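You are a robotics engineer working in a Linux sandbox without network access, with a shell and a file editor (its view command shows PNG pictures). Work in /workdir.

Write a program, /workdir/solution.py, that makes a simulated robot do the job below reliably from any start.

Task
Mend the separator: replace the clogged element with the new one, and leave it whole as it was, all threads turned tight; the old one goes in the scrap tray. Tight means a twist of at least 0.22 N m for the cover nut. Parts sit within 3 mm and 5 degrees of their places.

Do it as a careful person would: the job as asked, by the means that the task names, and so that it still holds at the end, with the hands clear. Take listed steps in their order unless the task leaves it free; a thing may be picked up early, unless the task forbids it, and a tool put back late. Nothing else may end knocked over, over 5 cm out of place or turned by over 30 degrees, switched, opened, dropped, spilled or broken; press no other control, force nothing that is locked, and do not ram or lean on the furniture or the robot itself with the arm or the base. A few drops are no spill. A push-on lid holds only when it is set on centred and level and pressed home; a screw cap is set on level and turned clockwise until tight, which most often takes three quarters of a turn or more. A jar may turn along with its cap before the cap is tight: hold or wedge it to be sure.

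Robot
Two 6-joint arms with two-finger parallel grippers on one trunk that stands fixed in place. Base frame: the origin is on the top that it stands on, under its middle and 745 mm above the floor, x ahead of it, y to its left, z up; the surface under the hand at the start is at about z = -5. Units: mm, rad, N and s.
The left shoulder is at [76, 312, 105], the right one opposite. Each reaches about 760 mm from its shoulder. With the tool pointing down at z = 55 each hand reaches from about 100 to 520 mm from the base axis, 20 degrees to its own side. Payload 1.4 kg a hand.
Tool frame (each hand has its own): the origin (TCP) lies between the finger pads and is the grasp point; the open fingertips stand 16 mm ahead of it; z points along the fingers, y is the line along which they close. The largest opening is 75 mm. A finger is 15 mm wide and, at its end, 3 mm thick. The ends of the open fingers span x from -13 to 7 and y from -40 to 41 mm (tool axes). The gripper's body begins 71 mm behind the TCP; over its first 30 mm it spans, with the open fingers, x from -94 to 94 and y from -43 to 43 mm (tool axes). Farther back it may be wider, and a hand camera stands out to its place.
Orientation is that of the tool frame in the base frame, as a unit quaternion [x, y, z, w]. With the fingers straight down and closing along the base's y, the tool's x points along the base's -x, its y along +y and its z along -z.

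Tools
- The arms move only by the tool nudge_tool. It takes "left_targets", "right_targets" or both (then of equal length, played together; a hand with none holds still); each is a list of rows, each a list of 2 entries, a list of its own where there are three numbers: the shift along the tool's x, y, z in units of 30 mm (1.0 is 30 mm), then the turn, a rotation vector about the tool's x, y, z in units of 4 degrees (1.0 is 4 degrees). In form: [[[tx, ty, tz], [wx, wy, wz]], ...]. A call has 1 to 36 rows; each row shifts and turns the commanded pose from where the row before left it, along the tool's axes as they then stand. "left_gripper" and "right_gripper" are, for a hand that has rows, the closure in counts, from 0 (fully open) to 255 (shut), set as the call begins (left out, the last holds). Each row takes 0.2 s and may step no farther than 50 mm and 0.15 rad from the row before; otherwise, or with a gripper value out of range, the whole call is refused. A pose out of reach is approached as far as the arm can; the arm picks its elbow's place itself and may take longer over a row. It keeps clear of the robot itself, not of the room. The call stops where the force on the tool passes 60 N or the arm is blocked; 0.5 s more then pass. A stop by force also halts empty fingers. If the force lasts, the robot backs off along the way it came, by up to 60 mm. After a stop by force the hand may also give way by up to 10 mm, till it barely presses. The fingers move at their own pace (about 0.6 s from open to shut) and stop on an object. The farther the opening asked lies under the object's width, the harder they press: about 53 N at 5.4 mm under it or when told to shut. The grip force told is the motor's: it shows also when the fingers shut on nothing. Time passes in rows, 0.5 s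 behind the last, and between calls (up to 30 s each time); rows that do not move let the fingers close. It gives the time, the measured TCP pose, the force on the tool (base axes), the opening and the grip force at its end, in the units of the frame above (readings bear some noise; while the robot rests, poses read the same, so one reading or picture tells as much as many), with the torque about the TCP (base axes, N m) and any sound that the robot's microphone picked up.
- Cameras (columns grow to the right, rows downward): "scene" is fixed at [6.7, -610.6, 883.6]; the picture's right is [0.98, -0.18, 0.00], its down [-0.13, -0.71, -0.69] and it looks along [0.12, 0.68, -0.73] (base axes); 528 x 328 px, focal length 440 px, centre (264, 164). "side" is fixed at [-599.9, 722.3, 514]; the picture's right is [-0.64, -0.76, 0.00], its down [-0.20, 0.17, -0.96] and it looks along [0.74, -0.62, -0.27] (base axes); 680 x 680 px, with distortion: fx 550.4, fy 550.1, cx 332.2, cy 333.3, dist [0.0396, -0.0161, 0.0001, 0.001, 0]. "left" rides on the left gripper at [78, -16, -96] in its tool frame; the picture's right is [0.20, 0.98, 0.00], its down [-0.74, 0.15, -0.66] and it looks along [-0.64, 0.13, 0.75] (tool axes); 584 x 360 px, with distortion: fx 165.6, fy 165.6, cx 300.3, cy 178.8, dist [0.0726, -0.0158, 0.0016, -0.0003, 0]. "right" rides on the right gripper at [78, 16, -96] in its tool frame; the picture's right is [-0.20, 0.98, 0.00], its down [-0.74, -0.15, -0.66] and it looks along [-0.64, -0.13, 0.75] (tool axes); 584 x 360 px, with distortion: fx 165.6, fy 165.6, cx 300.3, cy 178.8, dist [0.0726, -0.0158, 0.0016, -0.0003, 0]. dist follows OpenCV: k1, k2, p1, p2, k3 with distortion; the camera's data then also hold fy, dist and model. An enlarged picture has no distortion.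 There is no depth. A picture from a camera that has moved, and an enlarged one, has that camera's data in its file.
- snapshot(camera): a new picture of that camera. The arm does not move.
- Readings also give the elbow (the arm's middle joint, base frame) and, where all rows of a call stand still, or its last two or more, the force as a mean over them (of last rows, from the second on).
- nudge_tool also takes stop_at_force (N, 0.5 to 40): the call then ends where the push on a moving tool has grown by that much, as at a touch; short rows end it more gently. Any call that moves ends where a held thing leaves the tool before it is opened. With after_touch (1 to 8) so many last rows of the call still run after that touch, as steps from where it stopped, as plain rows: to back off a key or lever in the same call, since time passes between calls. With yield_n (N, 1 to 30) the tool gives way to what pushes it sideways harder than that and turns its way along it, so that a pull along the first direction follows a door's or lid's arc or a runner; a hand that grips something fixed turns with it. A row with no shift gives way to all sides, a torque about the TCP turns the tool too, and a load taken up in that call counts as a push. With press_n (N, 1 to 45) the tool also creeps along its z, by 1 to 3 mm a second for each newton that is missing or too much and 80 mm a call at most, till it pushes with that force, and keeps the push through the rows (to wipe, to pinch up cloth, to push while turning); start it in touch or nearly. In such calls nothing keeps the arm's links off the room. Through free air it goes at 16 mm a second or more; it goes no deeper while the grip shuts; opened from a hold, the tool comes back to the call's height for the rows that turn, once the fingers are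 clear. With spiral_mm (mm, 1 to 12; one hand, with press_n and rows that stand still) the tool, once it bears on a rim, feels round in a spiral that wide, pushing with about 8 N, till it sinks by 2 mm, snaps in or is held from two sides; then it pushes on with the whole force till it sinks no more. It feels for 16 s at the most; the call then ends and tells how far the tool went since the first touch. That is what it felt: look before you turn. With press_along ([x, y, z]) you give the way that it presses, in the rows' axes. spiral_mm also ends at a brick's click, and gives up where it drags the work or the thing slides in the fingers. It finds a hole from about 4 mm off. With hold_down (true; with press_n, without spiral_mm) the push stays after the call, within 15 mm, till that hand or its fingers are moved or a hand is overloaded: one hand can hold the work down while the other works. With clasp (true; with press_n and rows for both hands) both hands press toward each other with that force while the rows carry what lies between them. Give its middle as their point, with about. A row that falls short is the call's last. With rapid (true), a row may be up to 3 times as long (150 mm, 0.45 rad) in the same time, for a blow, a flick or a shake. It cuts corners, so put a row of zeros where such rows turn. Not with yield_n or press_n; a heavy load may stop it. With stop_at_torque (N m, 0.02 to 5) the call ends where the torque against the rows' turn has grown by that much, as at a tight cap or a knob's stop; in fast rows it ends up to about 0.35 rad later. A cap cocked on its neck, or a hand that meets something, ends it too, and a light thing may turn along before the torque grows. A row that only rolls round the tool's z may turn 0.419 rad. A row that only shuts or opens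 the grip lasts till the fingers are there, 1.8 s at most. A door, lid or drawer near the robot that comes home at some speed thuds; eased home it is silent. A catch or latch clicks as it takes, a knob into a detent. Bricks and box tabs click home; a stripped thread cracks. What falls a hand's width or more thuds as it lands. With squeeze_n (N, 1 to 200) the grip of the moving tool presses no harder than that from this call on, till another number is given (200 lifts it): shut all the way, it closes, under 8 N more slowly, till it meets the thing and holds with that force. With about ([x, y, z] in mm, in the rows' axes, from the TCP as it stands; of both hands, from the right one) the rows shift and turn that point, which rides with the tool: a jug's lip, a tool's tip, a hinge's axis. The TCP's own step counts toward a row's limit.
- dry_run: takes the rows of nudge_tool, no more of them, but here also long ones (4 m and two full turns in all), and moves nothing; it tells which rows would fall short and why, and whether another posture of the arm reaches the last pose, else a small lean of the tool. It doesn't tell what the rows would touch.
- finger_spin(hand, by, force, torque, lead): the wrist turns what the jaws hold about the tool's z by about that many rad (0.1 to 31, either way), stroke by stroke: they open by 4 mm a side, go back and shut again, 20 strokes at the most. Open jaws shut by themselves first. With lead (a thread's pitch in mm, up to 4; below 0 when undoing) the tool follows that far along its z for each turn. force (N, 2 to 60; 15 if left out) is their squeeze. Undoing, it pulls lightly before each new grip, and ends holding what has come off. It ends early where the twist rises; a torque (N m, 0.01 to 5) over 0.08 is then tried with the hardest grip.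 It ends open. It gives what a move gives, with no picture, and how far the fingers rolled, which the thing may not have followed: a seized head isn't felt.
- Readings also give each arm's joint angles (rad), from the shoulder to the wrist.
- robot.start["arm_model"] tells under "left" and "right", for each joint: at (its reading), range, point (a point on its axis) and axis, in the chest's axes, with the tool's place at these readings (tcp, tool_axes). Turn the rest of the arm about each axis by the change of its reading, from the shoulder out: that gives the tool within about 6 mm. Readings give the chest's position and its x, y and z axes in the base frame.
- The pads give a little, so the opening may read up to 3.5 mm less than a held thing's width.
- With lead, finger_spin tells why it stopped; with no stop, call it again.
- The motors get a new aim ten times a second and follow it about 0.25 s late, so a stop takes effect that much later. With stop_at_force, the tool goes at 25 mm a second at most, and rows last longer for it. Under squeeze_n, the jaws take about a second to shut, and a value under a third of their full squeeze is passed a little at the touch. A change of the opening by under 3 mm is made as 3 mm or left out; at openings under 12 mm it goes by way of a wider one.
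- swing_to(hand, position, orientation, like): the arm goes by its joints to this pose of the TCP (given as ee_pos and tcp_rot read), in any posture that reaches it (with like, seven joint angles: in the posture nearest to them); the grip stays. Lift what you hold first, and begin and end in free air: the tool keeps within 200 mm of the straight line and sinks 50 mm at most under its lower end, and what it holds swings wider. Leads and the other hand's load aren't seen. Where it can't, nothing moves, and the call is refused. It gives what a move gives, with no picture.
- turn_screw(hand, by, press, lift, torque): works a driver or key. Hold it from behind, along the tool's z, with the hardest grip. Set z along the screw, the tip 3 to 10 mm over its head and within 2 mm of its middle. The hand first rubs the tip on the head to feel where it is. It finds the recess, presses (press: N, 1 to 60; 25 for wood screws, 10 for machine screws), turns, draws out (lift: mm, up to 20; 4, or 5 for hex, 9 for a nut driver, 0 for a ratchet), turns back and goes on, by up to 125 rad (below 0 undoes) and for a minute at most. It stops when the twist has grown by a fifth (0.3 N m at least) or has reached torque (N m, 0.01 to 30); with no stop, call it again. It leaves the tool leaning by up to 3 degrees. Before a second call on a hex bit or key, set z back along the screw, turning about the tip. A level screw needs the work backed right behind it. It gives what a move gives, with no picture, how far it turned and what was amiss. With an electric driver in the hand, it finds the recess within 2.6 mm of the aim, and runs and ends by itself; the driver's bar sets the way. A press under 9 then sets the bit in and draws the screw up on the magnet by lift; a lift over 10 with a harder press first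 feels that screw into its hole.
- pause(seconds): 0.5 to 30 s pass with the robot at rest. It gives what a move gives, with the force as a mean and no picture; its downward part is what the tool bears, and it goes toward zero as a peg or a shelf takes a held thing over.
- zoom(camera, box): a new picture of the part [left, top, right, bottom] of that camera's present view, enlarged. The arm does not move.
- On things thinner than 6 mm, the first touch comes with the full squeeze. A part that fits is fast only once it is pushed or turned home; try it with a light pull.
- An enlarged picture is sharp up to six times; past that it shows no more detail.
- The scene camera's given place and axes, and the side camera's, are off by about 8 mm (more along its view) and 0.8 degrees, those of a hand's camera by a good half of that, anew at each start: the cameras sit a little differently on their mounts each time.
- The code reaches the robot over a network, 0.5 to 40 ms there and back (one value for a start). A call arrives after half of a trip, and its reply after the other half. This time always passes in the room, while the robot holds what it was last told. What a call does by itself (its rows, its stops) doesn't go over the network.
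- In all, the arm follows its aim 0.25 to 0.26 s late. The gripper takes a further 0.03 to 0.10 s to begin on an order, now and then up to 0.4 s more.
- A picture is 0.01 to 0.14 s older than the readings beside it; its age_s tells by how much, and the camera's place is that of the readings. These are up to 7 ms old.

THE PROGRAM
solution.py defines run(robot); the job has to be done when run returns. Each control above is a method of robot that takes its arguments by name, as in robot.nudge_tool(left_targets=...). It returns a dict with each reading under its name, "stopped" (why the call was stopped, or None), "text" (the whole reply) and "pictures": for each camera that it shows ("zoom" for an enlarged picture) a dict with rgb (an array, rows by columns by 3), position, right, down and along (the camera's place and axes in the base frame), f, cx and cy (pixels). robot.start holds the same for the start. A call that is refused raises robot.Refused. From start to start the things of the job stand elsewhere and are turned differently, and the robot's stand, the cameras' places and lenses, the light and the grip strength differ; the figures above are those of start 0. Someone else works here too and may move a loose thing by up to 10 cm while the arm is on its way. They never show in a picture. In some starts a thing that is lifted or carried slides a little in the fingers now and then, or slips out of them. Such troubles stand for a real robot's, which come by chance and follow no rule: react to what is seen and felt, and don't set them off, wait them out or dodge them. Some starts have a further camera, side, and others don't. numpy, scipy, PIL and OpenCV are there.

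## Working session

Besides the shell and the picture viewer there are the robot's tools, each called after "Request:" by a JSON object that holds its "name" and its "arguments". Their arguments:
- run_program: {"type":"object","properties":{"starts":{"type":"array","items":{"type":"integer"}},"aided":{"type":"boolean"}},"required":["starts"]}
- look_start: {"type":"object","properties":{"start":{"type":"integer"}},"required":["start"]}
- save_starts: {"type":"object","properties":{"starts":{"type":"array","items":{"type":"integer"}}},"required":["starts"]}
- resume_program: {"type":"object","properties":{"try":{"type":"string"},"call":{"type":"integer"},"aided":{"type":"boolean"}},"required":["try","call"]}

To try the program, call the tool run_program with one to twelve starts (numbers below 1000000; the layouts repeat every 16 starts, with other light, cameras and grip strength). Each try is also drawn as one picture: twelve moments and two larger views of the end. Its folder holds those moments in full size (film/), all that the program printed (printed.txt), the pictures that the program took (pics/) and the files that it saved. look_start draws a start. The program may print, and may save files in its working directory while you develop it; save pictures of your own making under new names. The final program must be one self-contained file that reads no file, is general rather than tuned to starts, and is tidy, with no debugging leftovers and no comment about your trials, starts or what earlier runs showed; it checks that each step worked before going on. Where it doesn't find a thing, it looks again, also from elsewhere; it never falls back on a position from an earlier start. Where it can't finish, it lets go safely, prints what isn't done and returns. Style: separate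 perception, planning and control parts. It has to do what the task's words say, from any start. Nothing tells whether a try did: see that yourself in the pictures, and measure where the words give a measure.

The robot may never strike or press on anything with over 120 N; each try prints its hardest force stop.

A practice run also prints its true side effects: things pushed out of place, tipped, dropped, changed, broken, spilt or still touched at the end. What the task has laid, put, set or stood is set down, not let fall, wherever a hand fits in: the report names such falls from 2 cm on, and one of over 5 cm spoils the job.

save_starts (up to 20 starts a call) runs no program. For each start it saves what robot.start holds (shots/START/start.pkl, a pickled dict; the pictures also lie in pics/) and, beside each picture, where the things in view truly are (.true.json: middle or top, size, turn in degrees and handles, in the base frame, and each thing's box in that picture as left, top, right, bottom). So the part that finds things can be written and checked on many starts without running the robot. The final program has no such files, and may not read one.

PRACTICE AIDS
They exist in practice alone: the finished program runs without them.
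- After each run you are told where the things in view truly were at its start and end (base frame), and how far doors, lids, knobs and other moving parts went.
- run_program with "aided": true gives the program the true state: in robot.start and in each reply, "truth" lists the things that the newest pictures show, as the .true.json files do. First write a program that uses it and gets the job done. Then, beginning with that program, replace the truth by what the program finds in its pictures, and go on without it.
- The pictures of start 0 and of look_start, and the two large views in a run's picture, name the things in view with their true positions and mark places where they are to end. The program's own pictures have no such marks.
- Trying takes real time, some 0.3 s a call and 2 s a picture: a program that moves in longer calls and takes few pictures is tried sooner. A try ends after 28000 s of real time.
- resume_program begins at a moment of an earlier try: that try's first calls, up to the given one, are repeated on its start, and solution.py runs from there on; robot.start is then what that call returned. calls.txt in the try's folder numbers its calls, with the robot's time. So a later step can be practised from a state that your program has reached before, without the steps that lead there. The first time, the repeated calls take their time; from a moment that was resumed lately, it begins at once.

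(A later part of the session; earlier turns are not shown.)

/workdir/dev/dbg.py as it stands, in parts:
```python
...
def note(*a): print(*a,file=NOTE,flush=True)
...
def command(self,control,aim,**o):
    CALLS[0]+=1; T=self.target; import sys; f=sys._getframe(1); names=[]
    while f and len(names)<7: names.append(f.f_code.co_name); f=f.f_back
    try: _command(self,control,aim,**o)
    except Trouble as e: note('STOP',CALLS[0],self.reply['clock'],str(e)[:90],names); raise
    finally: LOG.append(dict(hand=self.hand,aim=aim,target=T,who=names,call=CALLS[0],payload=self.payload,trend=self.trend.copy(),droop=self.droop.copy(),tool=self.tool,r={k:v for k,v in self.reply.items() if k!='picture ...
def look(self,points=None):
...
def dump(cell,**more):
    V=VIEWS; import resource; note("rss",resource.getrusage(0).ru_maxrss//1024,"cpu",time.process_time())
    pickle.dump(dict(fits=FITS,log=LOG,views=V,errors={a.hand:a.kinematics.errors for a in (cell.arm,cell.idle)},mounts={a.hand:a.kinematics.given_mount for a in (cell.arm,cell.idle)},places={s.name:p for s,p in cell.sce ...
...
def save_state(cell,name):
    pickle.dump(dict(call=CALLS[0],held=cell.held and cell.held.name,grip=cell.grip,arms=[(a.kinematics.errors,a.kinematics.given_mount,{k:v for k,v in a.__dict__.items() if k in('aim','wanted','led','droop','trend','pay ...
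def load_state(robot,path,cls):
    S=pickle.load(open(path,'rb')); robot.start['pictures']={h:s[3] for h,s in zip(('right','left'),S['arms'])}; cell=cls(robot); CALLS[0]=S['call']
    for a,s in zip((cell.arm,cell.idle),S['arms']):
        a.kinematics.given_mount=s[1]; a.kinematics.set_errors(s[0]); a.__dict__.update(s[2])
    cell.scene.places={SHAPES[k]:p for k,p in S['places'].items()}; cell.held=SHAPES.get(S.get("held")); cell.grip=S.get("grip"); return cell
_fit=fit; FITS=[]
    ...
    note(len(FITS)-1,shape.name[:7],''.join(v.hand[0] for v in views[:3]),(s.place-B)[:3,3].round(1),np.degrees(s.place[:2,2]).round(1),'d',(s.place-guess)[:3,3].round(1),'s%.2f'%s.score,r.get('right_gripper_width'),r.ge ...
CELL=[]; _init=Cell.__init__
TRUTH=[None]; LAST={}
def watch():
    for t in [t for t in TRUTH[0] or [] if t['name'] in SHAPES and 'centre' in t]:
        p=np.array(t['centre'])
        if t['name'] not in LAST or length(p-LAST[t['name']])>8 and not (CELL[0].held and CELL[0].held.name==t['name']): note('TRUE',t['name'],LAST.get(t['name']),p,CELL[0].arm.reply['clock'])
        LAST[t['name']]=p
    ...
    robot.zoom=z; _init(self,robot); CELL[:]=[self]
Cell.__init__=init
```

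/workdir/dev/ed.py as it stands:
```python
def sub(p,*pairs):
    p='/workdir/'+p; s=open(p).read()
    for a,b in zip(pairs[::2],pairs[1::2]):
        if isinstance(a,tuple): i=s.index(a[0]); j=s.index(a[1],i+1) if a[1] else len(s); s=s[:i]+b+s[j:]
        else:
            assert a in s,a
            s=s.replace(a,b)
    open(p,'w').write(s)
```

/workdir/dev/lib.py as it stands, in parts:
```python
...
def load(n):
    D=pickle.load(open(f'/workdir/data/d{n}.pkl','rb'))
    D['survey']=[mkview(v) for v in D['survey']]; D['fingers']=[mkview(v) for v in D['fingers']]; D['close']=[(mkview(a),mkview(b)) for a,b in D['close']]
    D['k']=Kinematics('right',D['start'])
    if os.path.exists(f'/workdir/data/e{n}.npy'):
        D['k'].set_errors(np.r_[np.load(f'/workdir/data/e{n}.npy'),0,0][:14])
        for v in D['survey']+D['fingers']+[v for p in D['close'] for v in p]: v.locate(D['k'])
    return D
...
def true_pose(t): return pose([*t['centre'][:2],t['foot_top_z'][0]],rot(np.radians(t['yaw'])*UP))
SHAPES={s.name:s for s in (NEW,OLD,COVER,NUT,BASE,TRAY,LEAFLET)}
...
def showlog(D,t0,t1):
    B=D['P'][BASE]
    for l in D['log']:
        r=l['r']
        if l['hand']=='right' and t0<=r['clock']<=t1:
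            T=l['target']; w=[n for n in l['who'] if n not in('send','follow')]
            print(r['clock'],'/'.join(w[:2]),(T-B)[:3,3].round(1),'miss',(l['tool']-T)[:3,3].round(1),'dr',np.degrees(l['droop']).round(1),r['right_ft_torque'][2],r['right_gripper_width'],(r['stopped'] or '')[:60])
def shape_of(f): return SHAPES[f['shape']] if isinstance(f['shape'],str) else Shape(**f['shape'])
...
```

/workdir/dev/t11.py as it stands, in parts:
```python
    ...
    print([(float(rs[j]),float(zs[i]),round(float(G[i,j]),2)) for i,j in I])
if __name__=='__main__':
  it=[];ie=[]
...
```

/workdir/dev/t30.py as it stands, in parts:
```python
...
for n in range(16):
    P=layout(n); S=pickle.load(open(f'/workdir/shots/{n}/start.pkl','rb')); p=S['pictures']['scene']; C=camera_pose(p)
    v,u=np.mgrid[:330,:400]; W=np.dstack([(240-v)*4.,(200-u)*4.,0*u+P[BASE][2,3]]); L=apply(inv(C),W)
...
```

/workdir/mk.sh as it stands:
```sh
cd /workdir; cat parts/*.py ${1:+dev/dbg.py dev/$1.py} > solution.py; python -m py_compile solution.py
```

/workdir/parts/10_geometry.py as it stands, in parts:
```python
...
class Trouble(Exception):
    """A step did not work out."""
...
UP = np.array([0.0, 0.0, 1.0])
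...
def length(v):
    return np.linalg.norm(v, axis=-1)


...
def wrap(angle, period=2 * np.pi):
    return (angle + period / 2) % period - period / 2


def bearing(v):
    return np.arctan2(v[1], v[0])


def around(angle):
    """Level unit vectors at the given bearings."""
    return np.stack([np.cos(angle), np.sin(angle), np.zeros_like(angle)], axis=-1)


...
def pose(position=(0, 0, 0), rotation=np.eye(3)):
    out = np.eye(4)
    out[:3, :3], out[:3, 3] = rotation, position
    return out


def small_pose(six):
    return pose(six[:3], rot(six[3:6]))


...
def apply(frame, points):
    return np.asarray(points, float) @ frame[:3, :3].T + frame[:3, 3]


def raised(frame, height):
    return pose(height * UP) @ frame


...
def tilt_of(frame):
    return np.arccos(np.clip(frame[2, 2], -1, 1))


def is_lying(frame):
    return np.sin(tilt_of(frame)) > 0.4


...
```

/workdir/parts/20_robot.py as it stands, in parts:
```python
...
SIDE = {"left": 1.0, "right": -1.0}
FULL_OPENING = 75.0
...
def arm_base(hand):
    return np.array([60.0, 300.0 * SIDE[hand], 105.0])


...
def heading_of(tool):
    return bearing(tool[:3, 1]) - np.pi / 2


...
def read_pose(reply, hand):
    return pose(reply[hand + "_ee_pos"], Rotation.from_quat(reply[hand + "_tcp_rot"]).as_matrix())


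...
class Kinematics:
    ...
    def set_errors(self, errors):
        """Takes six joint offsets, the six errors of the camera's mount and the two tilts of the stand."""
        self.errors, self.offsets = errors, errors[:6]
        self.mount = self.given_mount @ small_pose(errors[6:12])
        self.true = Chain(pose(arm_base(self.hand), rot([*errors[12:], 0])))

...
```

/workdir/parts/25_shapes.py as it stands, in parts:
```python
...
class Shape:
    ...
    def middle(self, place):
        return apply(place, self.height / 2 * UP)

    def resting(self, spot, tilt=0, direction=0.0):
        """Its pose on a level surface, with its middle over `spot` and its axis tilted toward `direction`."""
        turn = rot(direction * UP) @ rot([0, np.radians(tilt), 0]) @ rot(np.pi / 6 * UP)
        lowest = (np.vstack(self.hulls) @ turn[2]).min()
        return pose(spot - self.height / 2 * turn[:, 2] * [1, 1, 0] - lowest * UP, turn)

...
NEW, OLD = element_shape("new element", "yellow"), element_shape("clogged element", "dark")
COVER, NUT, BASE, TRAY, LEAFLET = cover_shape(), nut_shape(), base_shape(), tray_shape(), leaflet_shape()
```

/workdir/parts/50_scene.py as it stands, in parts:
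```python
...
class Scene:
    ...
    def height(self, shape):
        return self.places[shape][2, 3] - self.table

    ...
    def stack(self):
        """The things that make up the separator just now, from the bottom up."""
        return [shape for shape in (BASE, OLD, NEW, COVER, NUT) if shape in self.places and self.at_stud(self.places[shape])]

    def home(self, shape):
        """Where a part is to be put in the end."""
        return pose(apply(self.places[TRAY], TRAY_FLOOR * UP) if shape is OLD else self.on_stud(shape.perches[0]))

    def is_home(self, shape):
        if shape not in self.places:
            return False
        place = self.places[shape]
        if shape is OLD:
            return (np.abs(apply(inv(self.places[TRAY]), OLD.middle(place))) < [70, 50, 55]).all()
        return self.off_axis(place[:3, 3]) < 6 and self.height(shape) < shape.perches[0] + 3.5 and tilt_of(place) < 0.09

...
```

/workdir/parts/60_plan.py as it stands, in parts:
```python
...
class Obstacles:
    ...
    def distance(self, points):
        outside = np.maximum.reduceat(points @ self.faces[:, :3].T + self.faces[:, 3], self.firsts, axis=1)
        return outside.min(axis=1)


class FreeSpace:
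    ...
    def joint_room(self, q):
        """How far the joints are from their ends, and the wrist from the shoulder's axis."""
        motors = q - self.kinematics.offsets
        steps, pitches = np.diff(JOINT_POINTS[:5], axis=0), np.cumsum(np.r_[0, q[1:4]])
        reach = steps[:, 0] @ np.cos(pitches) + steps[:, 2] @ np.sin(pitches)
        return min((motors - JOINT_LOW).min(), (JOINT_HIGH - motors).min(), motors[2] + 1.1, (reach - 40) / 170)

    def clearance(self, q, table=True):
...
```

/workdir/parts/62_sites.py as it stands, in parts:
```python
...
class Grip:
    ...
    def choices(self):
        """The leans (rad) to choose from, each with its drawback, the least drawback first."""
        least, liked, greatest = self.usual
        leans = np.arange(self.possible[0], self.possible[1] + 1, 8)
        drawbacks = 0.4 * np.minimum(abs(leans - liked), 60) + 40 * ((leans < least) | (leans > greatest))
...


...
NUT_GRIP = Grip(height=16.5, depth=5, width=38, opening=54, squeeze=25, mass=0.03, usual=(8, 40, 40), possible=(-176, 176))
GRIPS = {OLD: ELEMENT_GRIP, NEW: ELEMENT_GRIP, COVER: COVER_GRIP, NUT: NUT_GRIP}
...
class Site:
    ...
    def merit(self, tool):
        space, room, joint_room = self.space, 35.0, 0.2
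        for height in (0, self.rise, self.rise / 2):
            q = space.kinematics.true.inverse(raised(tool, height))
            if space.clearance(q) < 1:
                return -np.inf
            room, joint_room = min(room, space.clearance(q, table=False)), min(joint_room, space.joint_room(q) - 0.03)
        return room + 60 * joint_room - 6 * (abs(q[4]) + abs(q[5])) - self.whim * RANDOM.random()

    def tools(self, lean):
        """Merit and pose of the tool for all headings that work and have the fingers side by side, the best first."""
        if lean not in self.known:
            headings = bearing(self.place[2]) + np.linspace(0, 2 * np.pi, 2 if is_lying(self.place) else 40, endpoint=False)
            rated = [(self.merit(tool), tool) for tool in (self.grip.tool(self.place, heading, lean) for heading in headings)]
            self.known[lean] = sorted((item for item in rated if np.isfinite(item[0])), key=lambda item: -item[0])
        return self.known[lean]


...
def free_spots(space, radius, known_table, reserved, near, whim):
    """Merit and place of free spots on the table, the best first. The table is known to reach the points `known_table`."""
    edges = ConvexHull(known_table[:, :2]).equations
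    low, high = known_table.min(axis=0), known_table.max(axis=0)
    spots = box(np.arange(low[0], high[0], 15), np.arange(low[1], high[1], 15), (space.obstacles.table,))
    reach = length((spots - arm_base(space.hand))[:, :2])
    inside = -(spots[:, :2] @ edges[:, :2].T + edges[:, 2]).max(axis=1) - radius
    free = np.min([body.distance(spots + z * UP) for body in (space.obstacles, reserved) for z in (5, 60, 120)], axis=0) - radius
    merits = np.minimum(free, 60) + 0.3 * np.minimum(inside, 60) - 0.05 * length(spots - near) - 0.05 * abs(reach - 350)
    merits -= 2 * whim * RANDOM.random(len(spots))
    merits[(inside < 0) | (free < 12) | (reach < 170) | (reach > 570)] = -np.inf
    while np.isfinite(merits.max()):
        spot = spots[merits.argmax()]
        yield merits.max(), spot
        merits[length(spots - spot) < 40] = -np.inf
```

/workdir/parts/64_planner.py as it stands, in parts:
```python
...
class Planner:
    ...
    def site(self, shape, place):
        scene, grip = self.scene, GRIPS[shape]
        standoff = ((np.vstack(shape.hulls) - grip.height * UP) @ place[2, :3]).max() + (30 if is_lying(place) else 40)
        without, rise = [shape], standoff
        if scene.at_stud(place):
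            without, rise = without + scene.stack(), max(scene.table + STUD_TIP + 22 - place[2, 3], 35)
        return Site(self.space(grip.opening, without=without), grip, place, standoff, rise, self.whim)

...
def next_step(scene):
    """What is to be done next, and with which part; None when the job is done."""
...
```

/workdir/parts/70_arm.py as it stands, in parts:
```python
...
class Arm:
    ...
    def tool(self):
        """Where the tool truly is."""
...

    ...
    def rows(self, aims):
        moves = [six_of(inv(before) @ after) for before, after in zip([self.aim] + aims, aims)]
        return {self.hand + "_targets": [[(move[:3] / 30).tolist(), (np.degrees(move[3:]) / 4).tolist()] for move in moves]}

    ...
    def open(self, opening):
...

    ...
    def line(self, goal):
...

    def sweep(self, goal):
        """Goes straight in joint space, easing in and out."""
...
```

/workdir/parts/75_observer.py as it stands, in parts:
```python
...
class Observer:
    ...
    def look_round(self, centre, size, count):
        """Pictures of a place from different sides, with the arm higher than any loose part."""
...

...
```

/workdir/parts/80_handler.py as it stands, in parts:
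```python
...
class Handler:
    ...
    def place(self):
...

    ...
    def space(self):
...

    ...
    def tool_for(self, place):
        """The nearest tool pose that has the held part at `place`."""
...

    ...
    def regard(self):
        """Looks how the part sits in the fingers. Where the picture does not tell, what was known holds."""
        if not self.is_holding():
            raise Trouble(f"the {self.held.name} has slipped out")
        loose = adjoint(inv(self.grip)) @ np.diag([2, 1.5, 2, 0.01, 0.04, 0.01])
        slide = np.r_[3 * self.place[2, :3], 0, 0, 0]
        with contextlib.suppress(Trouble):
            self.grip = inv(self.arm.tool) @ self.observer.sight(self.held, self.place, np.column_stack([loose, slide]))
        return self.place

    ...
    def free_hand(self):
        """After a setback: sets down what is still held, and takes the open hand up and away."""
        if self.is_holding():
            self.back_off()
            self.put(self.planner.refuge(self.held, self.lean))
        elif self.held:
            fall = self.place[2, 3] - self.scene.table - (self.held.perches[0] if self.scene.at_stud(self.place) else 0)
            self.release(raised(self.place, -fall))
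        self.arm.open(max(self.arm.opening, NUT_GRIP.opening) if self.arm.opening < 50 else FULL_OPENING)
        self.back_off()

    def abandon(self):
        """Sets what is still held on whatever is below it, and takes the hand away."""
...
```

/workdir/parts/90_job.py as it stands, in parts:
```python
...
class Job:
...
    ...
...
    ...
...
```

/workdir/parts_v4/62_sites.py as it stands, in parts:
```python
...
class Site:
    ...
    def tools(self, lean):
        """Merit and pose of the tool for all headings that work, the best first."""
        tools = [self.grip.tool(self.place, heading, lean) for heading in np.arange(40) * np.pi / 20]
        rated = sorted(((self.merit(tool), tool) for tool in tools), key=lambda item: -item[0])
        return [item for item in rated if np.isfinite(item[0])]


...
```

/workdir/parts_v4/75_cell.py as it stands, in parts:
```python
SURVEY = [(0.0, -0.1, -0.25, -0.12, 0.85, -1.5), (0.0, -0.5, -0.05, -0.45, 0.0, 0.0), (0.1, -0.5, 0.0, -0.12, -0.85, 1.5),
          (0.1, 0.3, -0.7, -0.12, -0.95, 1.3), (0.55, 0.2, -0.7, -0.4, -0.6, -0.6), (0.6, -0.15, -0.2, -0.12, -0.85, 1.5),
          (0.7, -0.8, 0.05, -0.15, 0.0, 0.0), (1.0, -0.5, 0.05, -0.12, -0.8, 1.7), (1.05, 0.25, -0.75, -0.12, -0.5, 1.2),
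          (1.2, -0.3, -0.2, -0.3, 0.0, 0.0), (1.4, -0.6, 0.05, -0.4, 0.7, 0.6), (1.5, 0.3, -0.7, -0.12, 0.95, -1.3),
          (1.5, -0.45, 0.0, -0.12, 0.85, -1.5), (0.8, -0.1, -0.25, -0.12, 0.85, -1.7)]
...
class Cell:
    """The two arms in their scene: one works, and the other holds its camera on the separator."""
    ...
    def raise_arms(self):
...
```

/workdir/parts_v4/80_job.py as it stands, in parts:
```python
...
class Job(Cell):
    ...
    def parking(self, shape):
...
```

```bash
        self.scene.places[NUT] = self.handler.observer.sight(NUT, self.scene.places[NUT], doubt_of(0.7, 2, 0, 0.5))

    def tool(self, heading, above=1.0):
        return NUT_GRIP.tool(pose(self.scene.on_stud(self.height + above)), heading, self.lean)

    def approach(self):
        heading = (self.first + self.last) / 2
        self.arm.open(NUT_GRIP.opening)
        self.handler.go(self.tool(heading, 38))
        self.measure()
        self.arm.settle(self.tool(heading), 2.0)

    def regrip(self, heading, squeeze):
        arm = self.arm
        arm.open(NUT_GRIP.opening)
        turn = wrap(heading - heading_of(arm.target))
        arm.follow([self.tool(heading - t * turn) for t in np.linspace(1, 0, 2 + int(abs(turn) / 0.135))])
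        if length((arm.target - arm.tool)[:3, 3]) > 2.2:
            arm.settle(arm.target, 1.5)
        self.handler.grasp(NUT, squeeze)

    def swing(self, heading, rise=0.0, rest=0, **options):
        start, centre = self.arm.target, self.scene.on_stud(0)
        turn = wrap(heading - heading_of(start))
        count = 1 + int(max(abs(turn) / 0.135, abs(rise) / 4))
        shares = np.minimum(np.arange(1, count + rest + 1) / count, 1)
        self.arm.follow([raised(swivel(centre, t * turn) @ start, t * rise) for t in shares], **options)

    def unscrew(self):
        """Turns the nut off and lifts it free. Near the thread's end each stroke pulls lightly, to feel it come loose."""
        self.approach()
        self.scene.thread = "loose"
        for stroke in range(self.most_strokes):
            self.regrip(self.first, self.HARD_SQUEEZE if stroke < 2 or self.height < NUT_SEAT + 2 else NUT_GRIP.squeeze)
            low = self.arm.tool[2, 3]
            self.swing(self.last, 6 if self.height > NUT_SEAT + 6 else self.lead)
            if self.arm.tool[2, 3] > low + 2.5:
                self.reckon(self.arm.tool[2, 3] - low)
                self.measure()
                if self.height > THREAD_START:
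                    return self.handler.lift(NUT, STUD_TIP + 22 - self.height)
            else:
                self.reckon(self.lead)
                if stroke % 5 == 1:
                    self.measure()
        raise Trouble("the nut does not come off")

    def run_down(self):
        """A quick stroke. Returns whether the nut seems to have met the cover."""
        self.regrip(self.last, NUT_GRIP.squeeze)
        try:
            self.swing(self.first, -1, stop_at_torque=self.SNUG_TWIST)
        except Stopped:
            return True
        self.reckon(-self.lead)
        return self.height < NUT_SEAT - 1

    def wrench(self):
        """A slow stroke with a hard grip. Returns whether the nut withstood a firm twist."""
        self.regrip(self.last, self.HARD_SQUEEZE)
        for heading in np.arange(self.last - 0.06, self.first, -0.06):
            self.swing(heading, rest=3)
            if self.arm.twist > self.FIRM_TWIST:
                self.arm.relax()
                return True
        return False

    def tighten(self):
        self.approach()
        firm = False
        for stroke in range(self.most_strokes):
            snug = self.run_down()
            if snug or stroke % 5 == 3:
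                self.measure()
            firm = snug and self.wrench() and self.wrench()
            if firm:
                break
        self.arm.open(NUT_GRIP.opening)
        self.arm.line(raised(self.arm.target, 38))
        self.measure()
        self.scene.thread = "tight" if firm and self.height < NUT_SEAT + 2.5 else "jammed"
        if self.scene.thread == "jammed":
            raise Trouble("the nut does not come tight on the cover")


E
cat > 90_job.py <<'E'
# =============================================================================
# The job
# =============================================================================

RAISED = np.array([0.0, -0.5, 0.0, -0.2, 0.0, 0.0])
ASIDE = np.array([1.0, -0.15, -0.3, -0.2, 0.0, 0.0])


class Job:
    """The right arm does the work, while the left one keeps out of its way."""

    MOST_STEPS = 30

    def __init__(self, robot):
        self.arm, self.idle, self.scene = Arm(robot, "right"), Arm(robot, "left"), Scene()
        known_table = np.vstack([box((20, 100), (-400, 400), (0,)), prism(70, 0, 1, self.arm.tool[:3, 3])])
        self.planner = Planner(self.arm.kinematics, self.scene, robot_hulls(self.idle.kinematics, ASIDE), known_table)
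        self.observer = Observer(self.arm, self.scene, self.planner)
        self.handler = Handler(self.arm, self.scene, self.planner, self.observer)
        self.part = NUT         # the part that was last worked on

    def raise_arms(self):
        for arm in (self.idle, self.arm):
            arm.sweep(arm.angles + [0, -0.3, -0.3, 0, 0, 0])
            arm.swing(arm.kinematics.read.forward(np.r_[arm.motors[0], RAISED[1:]]))
            arm.take_up(arm.aim)
        self.idle.sweep(ASIDE)

    def move(self, part, goal):
        scene, handler = self.scene, self.handler
        if part is NUT and NUT in scene.stack():
            NutTurner(handler).unscrew()
        else:
            tool, goal = self.planner.route(part, goal, self.arm.may_reach)
            handler.take(part, tool)
        if not scene.at_stud(goal):
            return handler.put(goal)
        handler.mount()
        if not scene.is_home(part):
            raise Trouble(f"the {part.name} does not sit right")

    def perform(self, action, part):
        self.part = part
        if action == "tighten":
            NutTurner(self.handler).tighten()
        else:
            self.move(part, self.planner.parking(part) if action == "park" else self.scene.home(part))
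        if part is OLD:
            self.observer.locate(TRAY)

    def recover(self):
        """Frees the hand, and looks afresh for the part in question and for all that stands loose."""
        self.handler.free_hand()
        if not self.observer.locate(self.part):
            raise Trouble(f"the {self.part.name} is not to be found")
        for shape in (NEW, OLD, COVER, NUT, TRAY):
            if shape is not self.part and (shape not in self.scene.stack() or (shape, self.scene.thread) == (COVER, "jammed")):
                self.observer.locate(shape)

    def work(self):
        """Does whatever the state of things calls for, till the separator is mended."""
        setbacks = 0
        for _ in range(self.MOST_STEPS):
            try:
                self.planner.whim = 6.0 * setbacks
                if setbacks:
                    self.recover()
                step = next_step(self.scene)
                if step is None:
                    return
                self.perform(*step)
                setbacks = 0
            except Trouble as trouble:
                print(f"Setback: {trouble}")
                setbacks += 1
                if setbacks > 5:
                    return

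    def undone(self):
        items = [f"the {part.name} is not in its place" for part in (OLD, NEW, COVER, NUT) if not self.scene.is_home(part)]
        return items + ["the nut is not tight"] * (self.scene.thread != "tight")


def run(robot):
    job = Job(robot)
    try:
        job.raise_arms()
        job.observer.survey()
        job.work()
        job.handler.abandon()
    except Trouble as trouble:
        print(f"Stopped: {trouble}")
    print("Not done: " + "; ".join(job.undone()) if job.undone() else "The separator is mended.")
E
cd ..; sh mk.sh; wc -l solution.py
```

```text
1983 solution.py
```

```bash
cd /workdir/dev && cat > _e.py <<'E'
from ed import sub
sub('parts/80_handler.py','        self.arm.open(max(self.arm.opening, NUT_GRIP.opening) if self.arm.opening < 50 else FULL_OPENING)\n','        self.arm.open(FULL_OPENING)\n',
'''        slide = np.r_[3 * self.place[2, :3], 0, 0, 0]
''','''        slide, spin = np.r_[3 * self.place[2, :3], 0, 0, 0], np.r_[np.zeros(5), self.held.symmetry / 4]
''','[loose, slide]','[loose, slide, spin]')
sub('dev/dbg.py',
'held=cell.held and cell.held.name,grip=cell.grip,','held=cell.handler.held and cell.handler.held.name,grip=cell.handler.grip,part=cell.part.name,thread=cell.scene.thread,table=cell.planner.known_table,',
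'cell.held=SHAPES.get(S.get("held")); cell.grip=S.get("grip"); return cell','cell.handler.held=SHAPES.get(S.get("held")); cell.handler.grip=S.get("grip"); cell.part=SHAPES[S.get("part","filter cover")]; cell.scene.thread=S.get("thread","loose"); cell.planner.known_table=S.get("table",cell.planner.known_table); return cell',
'CELL=[]; _init=Cell.__init__','CELL=[]; _init=Job.__init__',
'CELL[0].held and CELL[0].held.name','CELL[0].handler.held and CELL[0].handler.held.name',
"LAST.get(t['name']),p,","LAST.get(t['name']),p,'tilt',t.get('tilt'),",
'Cell.__init__=init','''Job.__init__=init
_perform,_recover,_tinit=Job.perform,Job.recover,Trouble.__init__
def perform(self,action,part): note('STEP',action,part.name); save_state(self,'c%d'%CALLS[0]); _perform(self,action,part)
def recover(self): note('RECOVER'); save_state(self,'c%d'%CALLS[0]); _recover(self)
def tinit(self,*a): note('TROUBLE',str(a[0])[:150],'call',CALLS[0],[f.name for f in traceback.extract_stack()[-8:-1]]); _tinit(self,*a)
Job.perform,Job.recover,Trouble.__init__=perform,recover,tinit
_run=run
def run(robot):
    try: _run(robot)
    finally: dump(CELL[0])
def resumed(path,first=lambda job:None):
    def run(robot):
        job=load_state(robot,'/workdir/runs/'+path+'.state',Job)
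        try: first(job); job.work(); job.handler.abandon(); print(job.undone())
        finally: dump(job)
    return run
''')
E
python _e.py; echo "" > e10.py
cat > mock.py <<'E'
"""planning check with a perfect robot: mock.py MODE SEED [layouts]; MODE nominal|moved|cover|new|old|nut90|nut50|nut180"""
import lib,traceback
from lib import *
class Robot:
    class Refused(Exception): pass
    def __init__(s,n):
        s.start=pickle.load(open(f'/workdir/shots/{n}/start.pkl','rb')); s.r={k:v for k,v in s.start.items() if k!='pictures'}; s.r['stopped']=None; s.T={h:read_pose(s.start,h) for h in SIDE}; s.t=0; s.calls=0; s.dry=0
    def rep(s):
        s.calls+=1
        for h,T in s.T.items(): s.r[h+'_ee_pos']=T[:3,3].copy(); s.r[h+'_tcp_rot']=Rotation.from_matrix(T[:3,:3]).as_quat()
        return dict(s.r)
    def nudge_tool(s,**o):
        s.r['stopped']=None
        for h in SIDE:
            for t,w in o.get(h+'_targets',[]): s.T[h]=s.T[h]@small_pose(np.r_[np.array(t)*30,np.radians(w)*4]); s.t+=.2
            if h+'_gripper' in o:
                g=o[h+'_gripper']; s.r[h+'_gripper_width']=75*(1-g/255) if g<255 else min((length(apply(p,GRIPS[k].height*UP)-s.job.arm.tool[:3,3]),GRIPS[k].width) for k,p in s.job.scene.places.items() if k in GRIPS)[1]
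        s.t+=.5; s.r['right_ft_torque']=[0,0,.7]
        if 'stop_at_torque' in o and s.job.scene.height(NUT)<155.5: s.r['stopped']='torque'
        return s.rep()
    def swing_to(s,hand,position,orientation,like=None): s.T[hand]=pose(position,Rotation.from_quat(orientation).as_matrix()); return s.rep()
    def dry_run(s,**o): s.dry+=1; return {'text':''}
def layout(n):
    T={t['name']:t for f in glob.glob(f'/workdir/shots/{n}/pics/*.true.json') for t in json.load(open(f))['things']}
    P={SHAPES[k]:true_pose(t) for k,t in T.items() if k in SHAPES}; P[BASE]=raised(P[COVER],-43); P[OLD]=P[COVER].copy(); P[NUT]=raised(P[BASE],156); return P
def make(n,seed=0):
    R=Robot(n); c=R.job=Job(R); rng=np.random.default_rng(seed*100+n)
    c.raise_arms(); c.arm.sweep(np.array(SURVEY[-1]))
    if seed: c.arm.kinematics.set_errors(np.r_[np.radians(rng.normal(size=6)*[0,.7,.7,2,2,2]),np.zeros(8)])
    sh=pose(np.r_[rng.normal(size=2)*6*(seed>0),0]); c.scene.places={k:sh@p for k,p in layout(n).items()}
    c.observer.sight=lambda shape,guess,doubt:guess.copy(); c.observer.locate=lambda shape:True; c.arm.look=lambda p=None:1
    def lower(goal,guided=False): c.arm.line(c.handler.tool_for(goal)); return True
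    c.handler.lower=lower
    return R,c,rng
def displace(c,rng,shape,tilt,dist):
    S=c.scene; ob=c.planner.space(without=[shape]).obstacles
    while True:
        p=shape.resting(np.r_[S.places[shape][:2,3],S.table]+rng.uniform(*dist)*around(rng.uniform(0,7)),tilt,rng.uniform(0,7))
        if ob.distance(apply(p,np.vstack(shape.hulls))).min()>6 and p[0,3]>-60: S.places[shape]=p; return p
MODES=dict(nominal=None,moved=(NEW,0,(50,100)),cover=(COVER,90,(40,150)),new=(NEW,90,(40,150)),old=(OLD,90,(100,200)),nut90=(NUT,90,(0,150)),nut50=(NUT,50,(0,150)),nut180=(NUT,180,(0,150)))
def trial(a):
    mode,n,seed=a; R,c,rng=make(n,seed); t=time.process_time(); out=[f'{n}/{seed}']; S=c.scene; H=c.handler; M=MODES[mode]
    lift=H.lift; let=H.let_go
    def desc(shape):
        T=c.arm.tool; sp=c.planner.space(GRIPS[shape].opening,without=S.stack()+[shape]); q=c.arm.angles
        return '%d/%d c%d j%.2f'%(np.degrees(np.arctan2(-T[2,0],-T[2,2])),np.degrees(wrap(heading_of(T)-bearing(T[:3,3]-arm_base('right')))),max(-99,min(99,sp.clearance(q,False))),sp.joint_room(q))
    H.lift=lambda shape,rise:(out.append('| '+shape.name[:3]+' '+desc(shape)),lift(shape,rise))
    H.let_go=lambda g:(out.append('> '+desc(H.held)),let(g))
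    try:
        if M:
            for part in (NUT,COVER): S.places[part]=c.planner.parking(part)
            for part in (OLD,NEW,COVER,NUT):
                if part is M[0]: break
                S.places[part]=S.home(part)
            p=displace(c,rng,*M); out.append('%s ax%d v%d/%d'%(p[:2,3].round(),np.degrees(wrap(bearing(p[:3,2])-bearing(p[:3,3]-arm_base('right')))),len(c.observer.look_round(M[0].middle(p),140+M[0].size,4)),len(c.observer.look_round(M[0].middle(p),20+M[0].size,3))))
        for _ in range(4 if M else 9):
            step=next_step(S)
            if step is None or M and S.is_home(M[0]): break
            c.perform(*step)
        else: out.append('LOOP')
    except Trouble as e: out.append('TROUBLE '+str(e)+' '+'/'.join(f.name for f in traceback.extract_tb(e.__traceback__)[2:]))
    return ' '.join(out)+' t%d cpu%.0f'%(R.t,time.process_time()-t)
if __name__=='__main__':
    from multiprocessing import Pool
    for r in Pool(2).imap(trial,[(sys.argv[1],n,int(s)) for s in sys.argv[2].split(',') for n in (map(int,sys.argv[3:]) if sys.argv[3:] else range(16))]): print(r)
E
time python mock.py nominal 1
```

```text
0/1 | cov 40/60 c54 j0.25 > 39/39 c38 j0.98 | fil 56/7 c38 j0.97 > 58/1 c40 j0.88 | clo 34/7 c38 j0.97 > 33/-18 c30 j0.53 | new 42/-27 c21 j0.40 > 41/9 c42 j1.12 | fil 55/-2 c44 j0.95 > 55/9 c43 j0.97 | cov 39/44 c46 j1.01 > 39/0 c68 j0.82 t545 cpu6
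1/1 | cov 40/66 c94 j0.20 > 39/36 c45 j0.78 | fil 48/1 c55 j1.02 > 50/-13 c28 j0.89 | clo 34/1 c49 j1.01 > 34/-30 c32 j0.52 | new 34/40 c23 j0.53 > 33/1 c59 j1.01 | fil 55/-10 c33 j1.03 > 55/1 c61 j0.85 | cov 39/32 c37 j0.73 > 39/1 c70 j0.84 t561 cpu6
2/1 | cov 40/51 c87 j0.17 > 40/-2 c28 j0.44 | fil 56/-26 c33 j0.42 > 58/-3 c40 j0.94 | clo 34/-25 c37 j0.65 > 34/16 c33 j0.95 | new 26/-43 c34 j0.52 > 26/-14 c29 j0.60 | fil 55/0 c50 j1.01 > 55/-24 c28 j0.40 | cov 39/-3 c29 j0.43 > 39/3 c36 j0.51 t571 cpu7
3/1 | cov 40/57 c50 j0.23 > 39/25 c39 j1.06 | fil 56/4 c61 j1.00 > 58/-22 c35 j0.42 | clo 34/3 c54 j0.90 > 33/-6 c16 j0.51 | new 34/-39 c23 j0.47 > 33/-1 c58 j0.90 | fil 55/-17 c38 j0.44 > 55/-1 c57 j1.00 | cov 39/25 c36 j1.04 > 39/-1 c72 j0.76 t555 cpu6
4/1 | cov 40/60 c94 j0.23 > 39/20 c44 j0.63 | fil 56/-3 c35 j0.94 > 58/4 c40 j0.74 | clo 34/-3 c35 j0.95 > 33/-29 c30 j0.53 | new 34/34 c21 j0.55 > 33/0 c47 j0.95 | fil 55/-18 c47 j0.86 > 55/0 c64 j0.94 | cov 39/24 c49 j0.63 > 39/0 c75 j0.79 t554 cpu6
5/1 | cov 40/63 c48 j0.20 > 40/64 c35 j0.76 | fil 56/4 c44 j0.85 > 58/-14 c28 j1.17 | clo 34/4 c54 j0.95 > 33/36 c21 j0.58 | new 34/-37 c20 j0.43 > 33/0 c63 j0.95 | fil 55/52 c53 j0.52 > 55/0 c65 j0.85 | cov 39/71 c35 j0.60 > 40/0 c78 j0.79 t538 cpu6
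6/1 | cov 32/60 c57 j0.20 > 31/50 c37 j0.97 | fil 56/-1 c35 j0.75 > 57/58 c39 j0.61 | clo 34/-1 c35 j0.96 > 34/38 c21 j0.54 | new 34/-39 c22 j0.47 > 33/-3 c37 j0.96 | fil 55/41 c42 j0.80 > 55/-3 c49 j0.75 | cov 39/50 c38 j0.91 > 39/-3 c71 j0.78 t554 cpu6
7/1 | cov 40/63 c69 j0.23 > 40/20 c42 j0.57 | fil 56/-4 c54 j0.95 > 58/10 c35 j0.52 | clo 34/-4 c58 j1.01 > 34/-83 c35 j0.32 | new 34/49 c28 j0.54 > 33/0 c65 j1.01 | fil 55/19 c33 j0.62 > 55/0 c64 j0.94 | cov 39/22 c43 j0.56 > 39/0 c76 j0.85 t560 cpu7
8/1 | cov 40/60 c72 j0.19 > 40/-51 c44 j0.93 | fil 56/-1 c35 j0.62 > 58/-4 c40 j0.64 | clo 34/-1 c35 j0.80 > 34/-36 c31 j0.53 | new 34/-39 c22 j0.43 > 33/4 c59 j0.81 | fil 55/-20 c45 j0.76 > 55/4 c56 j0.62 | cov 39/52 c55 j0.91 > 39/4 c79 j0.66 t554 cpu6
9/1 | cov 40/63 c81 j0.18 > 40/84 c37 j0.34 | fil 56/1 c35 j0.76 > 58/-5 c29 j1.22 | clo 34/1 c35 j0.93 > 33/-21 c31 j0.51 | new 34/52 c27 j0.56 > 33/1 c63 j0.93 | fil 55/46 c49 j0.70 > 55/1 c65 j0.76 | cov 40/88 c36 j0.26 > 40/1 c75 j0.75 t549 cpu7
10/1 | cov 40/57 c50 j0.23 > 39/47 c36 j1.02 | fil 56/1 c36 j1.07 > 58/2 c59 j0.50 | clo 34/10 c54 j0.90 > 33/0 c27 j0.60 | new 34/-41 c29 j0.52 > 33/2 c40 j0.92 | fil 55/1 c57 j0.56 > 55/2 c38 j1.07 | cov 39/50 c36 j0.99 > 39/2 c45 j0.77 t554 cpu6
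11/1 | cov 40/51 c84 j0.18 > 40/-12 c20 j0.54 | fil 56/-31 c40 j0.45 > 58/-22 c20 j1.13 | clo 34/-30 c43 j0.64 > 34/67 c34 j0.62 | new 34/53 c39 j0.56 > 34/-25 c33 j0.64 | fil 47/-9 c16 j0.97 > 47/-26 c35 j0.47 | cov 31/-14 c23 j0.68 > 31/1 c39 j0.41 t572 cpu7
12/1 | cov 40/63 c97 j0.21 > 39/29 c35 j0.63 | fil 48/2 c69 j1.04 > 50/-20 c31 j0.81 | clo 34/2 c63 j0.97 > 34/-37 c32 j0.51 | new 42/-27 c32 j0.39 > 41/1 c55 j1.01 | fil 55/-13 c42 j0.97 > 55/1 c63 j0.87 | cov 39/37 c47 j0.66 > 39/0 c74 j0.81 t551 cpu6
13/1 | cov 40/57 c91 j0.21 > 40/-36 c48 j1.02 | fil 56/-4 c35 j0.65 > 58/-3 c40 j0.64 | clo 34/-4 c35 j0.84 > 34/-31 c33 j0.51 | new 34/30 c16 j0.53 > 33/-3 c66 j0.84 | fil 55/-24 c39 j0.78 > 55/-3 c69 j0.65 | cov 39/-41 c37 j0.95 > 39/-3 c91 j0.65 t552 cpu6
14/1 | cov 40/42 c37 j0.39 > 39/42 c36 j0.98 | fil 56/-1 c54 j1.25 > 58/2 c81 j0.46 | clo 42/-10 c43 j1.11 > 41/-1 c24 j0.54 | new 42/33 c19 j0.49 > 41/-12 c44 j1.10 | fil 55/3 c85 j0.52 > 55/-3 c54 j1.25 | cov 39/42 c34 j0.98 > 39/-3 c50 j0.73 t634 cpu6
15/1 | cov 40/66 c84 j0.17 > 39/55 c34 j0.90 | fil 56/1 c35 j0.54 > 58/-1 c40 j0.52 | clo 34/1 c35 j0.71 > 34/-42 c27 j0.46 | new 34/-34 c21 j0.43 > 33/0 c51 j0.71 | fil 55/-21 c48 j0.64 > 55/0 c40 j0.54 | cov 23/-12 c33 j0.96 > 23/0 c77 j0.44 t545 cpu7
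real	0m52.887s
user	1m40.475s
sys	0m0.226s
```

```bash
cd /workdir/dev && time python mock.py moved 1,2,3,4 > /tmp/m1.txt; grep -c . /tmp/m1.txt; grep -E "TROUBLE|LOOP|\|.*\|| c[0-6] " /tmp/m1.txt; echo; time python mock.py cover 1,2 | cut -c1-170
```

```text
64
2/1 [ 173. -292.] ax-4 v4/3 | new 9/-38 c6 j0.37 > 9/-35 c42 j0.52 | new 34/57 c39 j0.51 > 34/-23 c33 j0.66 t122 cpu10
4/3 [111. -11.] ax-80 v4/3 | new 34/1 c4 j0.68 > 33/0 c55 j0.95 t100 cpu4
0/4 [ -22. -197.] ax-128 v4/3 | new 34/50 c3 j0.38 > 33/9 c38 j0.97 t104 cpu7
11/4 [ 172. -317.] ax8 v4/3 | new 10/-46 c5 j0.41 > 10/-40 c18 j0.41 | new 34/70 c13 j0.52 > 34/-31 c34 j0.60 t121 cpu9

0/1 [350.  55.] ax150 v4/3 | fil 42/-38 c7 j0.89 > -47/-124 c75 j0.18 t97 cpu4
1/1 [153. 426.] ax-119 v4/3 TROUBLE no way to move the filter cover move/route t68 cpu7
2/1 [ 598. -226.] ax-151 v4/3 TROUBLE no way to move the filter cover move/route t68 cpu7
3/1 [ 225. -304.] ax-165 v4/3 TROUBLE no way to move the filter cover move/route t60 cpu7
4/1 [290. -65.] ax-43 v4/3 TROUBLE no way to move the filter cover move/route t59 cpu5
5/1 [222. 295.] ax31 v4/3 TROUBLE no way to move the filter cover move/route t65 cpu6
6/1 [232. 166.] ax101 v4/3 TROUBLE no way to move the filter cover move/route t71 cpu6
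7/1 [ 303. -347.] ax91 v4/3 | fil -1/67 c11 j0.57 > 87/-17 c32 j0.41 t103 cpu4
8/1 [ 373. -264.] ax-25 v4/3 TROUBLE no way to move the filter cover move/route t49 cpu6
9/1 [222. 342.] ax164 v4/3 | fil 58/-18 c5 j1.12 > -33/-118 c40 j0.33 | fil 56/-1 c37 j0.70 > 55/1 c65 j0.76 t145 cpu7
10/1 [ 363. -236.] ax-161 v4/3 | fil 42/28 c11 j0.39 > -49/-108 c96 j0.41 | fil 56/0 c72 j0.60 > 55/2 c38 j1.07 t122 cpu7
11/1 [238. 248.] ax63 v4/3 TROUBLE no way to move the filter cover move/route t78 cpu8
12/1 [292. 343.] ax-111 v4/3 TROUBLE no way to move the filter cover move/route t54 cpu6
13/1 [ 480. -248.] ax-171 v4/3 TROUBLE no way to move the filter cover move/route t67 cpu6
14/1 [ 440. -205.] ax50 v4/3 TROUBLE no way to move the filter cover move/route t61 cpu6
15/1 [94. 69.] ax-24 v4/3 TROUBLE no way to move the filter cover move/route t60 cpu7
0/2 [259. 166.] ax-174 v4/3 | fil 42/7 c9 j0.86 > -47/-124 c71 j0.17 t106 cpu4
1/2 [192. 334.] ax-77 v4/3 TROUBLE no way to move the filter cover move/route t69 cpu6
2/2 [ 596. -242.] ax120 v4/3 TROUBLE no way to move the filter cover move/route t63 cpu7
3/2 [ 469. -390.] ax87 v4/3 TROUBLE no way to move the filter cover move/route t55 cpu5
4/2 [331.  -4.] ax34 v4/3 TROUBLE no way to move the filter cover move/route t48 cpu4
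5/2 [131. 340.] ax-51 v4/3 TROUBLE no way to move the filter cover move/route t73 cpu7
6/2 [210. 368.] ax167 v4/3 TROUBLE no way to move the filter cover move/route t62 cpu7
7/2 [ 499. -218.] ax158 v4/3 | fil 42/-27 c9 j0.75 > -47/-124 c72 j0.19 t121 cpu5
8/2 [ 567. -229.] ax91 v4/3 TROUBLE no way to move the filter cover move/route t55 cpu6
9/2 [216. 260.] ax-152 v4/3 TROUBLE no way to move the filter cover move/route t62 cpu6
10/2 [ 351. -434.] ax146 v4/3 | fil -33/131 c35 j0.29 > 55/2 c36 j1.07 t121 cpu5
11/2 [204. 338.] ax-130 v4/3 TROUBLE no way to move the filter cover move/route t59 cpu8
12/2 [216. 257.] ax-10 v4/3 TROUBLE no way to move the filter cover move/route t74 cpu7
13/2 [208. 183.] ax151 v4/3 TROUBLE no way to move the filter cover move/route t57 cpu7
14/2 [ 338. -300.] ax-43 v4/3 | fil -1/-31 c96 j0.34 > 87/-21 c44 j0.63 t102 cpu4
15/2 [165. 125.] ax11 v4/3 TROUBLE no way to move the filter cover move/route t59 cpu7
real	3m3.337s
user	5m57.977s
sys	0m0.405s

real	1m41.513s
user	3m15.531s
sys	0m0.329s
```

```bash
cd /workdir/dev && cat > _e.py <<'E'
from ed import sub
sub('parts/62_sites.py',
'for all headings that work and have the fingers side by side, the best first','for all headings that work, the best first',
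'np.linspace(0, 2 * np.pi, 2 if is_lying(self.place) else 40, endpoint=False)','np.arange(40) * np.pi / 20',
'- 6 * (abs(q[4]) + abs(q[5])) - self','- 6 * (abs(q[4]) + abs(q[5])) - 15 * abs(tool[2, 1]) - self',
'0.05 * abs(reach - 350)','0.1 * abs(reach - 370)')
sub('parts/64_planner.py',
'((np.vstack(shape.hulls) - grip.height * UP) @ place[2, :3]).max() + (30 if is_lying(place) else 40)','grip.width / 2 + 28 if tilt_of(place) > 0.4 else shape.height - grip.height + 40')
E
python _e.py; cat > t39.py <<'E'
"""feasibility map for a lying part on an empty table: rows reach, columns axis direction"""
from mock import *
R,c,rng=make(0,0); S=c.scene; sh={'c':COVER,'e':NEW,'n':NUT}[sys.argv[1]]; tilt=int(sys.argv[2])
for k in (NEW,TRAY,LEAFLET): del S.places[k]
goal=c.planner.site(sh,S.home(sh)); ok=[int(round(np.degrees(l))) for l,d in GRIPS[sh].choices() if goal.tools(l)]; print('stud leans',sorted(ok))
for r in range(200,701,70):
    row=[]
    for a in range(0,181,20):
        s=c.planner.site(sh,sh.resting(np.array([60+r,-300,S.table]),tilt,np.radians(a))); L=[int(round(np.degrees(l))) for l,d in GRIPS[sh].choices() if s.tools(l)]
        row.append(('%d:%d%s'%(min(L),max(L),'*' if set(L)&set(ok) else '') if L else '-').rjust(10))
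    print(r,''.join(row))
E
python t39.py c 90 & python t39.py e 90 > /tmp/e.txt; wait; cat /tmp/e.txt
```

```text
stud leans [-48, 40, 48, 56, 64, 72, 80, 88]
200     72:88*    72:88*    64:88*    56:88*    48:88*    48:88*   -48:88*   -48:88*  -48:-48*         -
270     80:88*    80:88*    64:88*    56:88*    48:88*   -48:88*   -48:88*   -48:88*   -48:72*  -48:-48*
340     88:88*    80:88*    72:88*    56:88*    48:88*   -48:88*   -48:88*   -48:80*  -48:-32*  -48:-32*
410          -    88:88*    72:88*    64:88*    56:88*   -48:88*   -48:88*   -48:72*  -48:-24*  -48:-16*
480          -         -    80:88*    64:88*    56:88*   -48:88*   -48:88*   -48:72*  -48:-16*  -48:-16*
550          -         -    88:88*    72:88*    64:88*   -48:88*   -48:88*   -48:72*  -48:-16*  -48:-16*
620          -         -         -    88:88*   -48:88*   -48:88*   -48:88*   -48:88*  -48:-16*  -48:-16*
690          -         -         -         -   -48:88*   -48:88*   -48:88*   -48:88*  -48:-16*  -48:-16*
stud leans [-78, -70, -62, -54, -46, -38, 26, 34, 42, 50, 58, 66, 74, 82]
200    66:106*   66:106* -110:106* -110:106* -110:106* -110:106* -110:106*  -110:90* -110:-46* -110:-78*
270    74:106*   74:106*   66:106* -110:106* -110:106* -110:106* -110:106*  -110:74* -110:-38* -110:-38*
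340    82:106*   82:106*   74:106* -110:106* -110:106* -110:106*  -110:98* -110:-38* -102:-38* -102:-38*
410     98:106    90:106   82:106* -110:106* -110:106* -110:106*  -110:98* -102:-38*  -94:-38*  -86:-38*
480    106:106   106:106    98:106 -110:106* -110:106* -110:106*  -102:90*  -94:-38*  -86:-38*  -78:-38*
550          -         -         -  -110:106 -110:106*  -94:106*   -78:90*  -78:-38*  -70:-38*  -62:-38*
620          -         -         -         -         -         -   -46:66*  -54:-38*  -54:-38*  -46:-38*
690          -         -         -         -         -         -         -  -38:-38*  -38:-38*  -38:-38*
```

```bash
cd /workdir
sh mk.sh e10; cd dev; python mock.py nominal 2 2 11 | cut -c1-400
```

```text
2/2 | cov 40/54 c94 j0.16 > 40/-17 c37 j0.45 | fil 56/-24 c31 j0.42 > 58/-3 c40 j0.91 | clo 34/-24 c37 j0.64 > 34/16 c33 j0.95 | new 34/56 c31 j0.48 > 34/-21 c33 j0.64 | fil 47/0 c49 j1.17 > 47/-22 c34 j0.49 | cov 39/-19 c36 j0.45 > 39/-3 c42 j0.54 t557 cpu7
11/2 | cov 40/54 c90 j0.18 > 40/-13 c20 j0.54 | fil 56/-31 c42 j0.46 > 58/-22 c21 j1.14 | clo 34/-31 c45 j0.64 > 34/67 c34 j0.65 | new 34/52 c39 j0.54 > 34/-25 c35 j0.63 | fil 55/-22 c20 j1.13 > 55/-26 c30 j0.41 | cov 31/-12 c24 j0.67 > 31/1 c41 j0.45 t562 cpu8
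```

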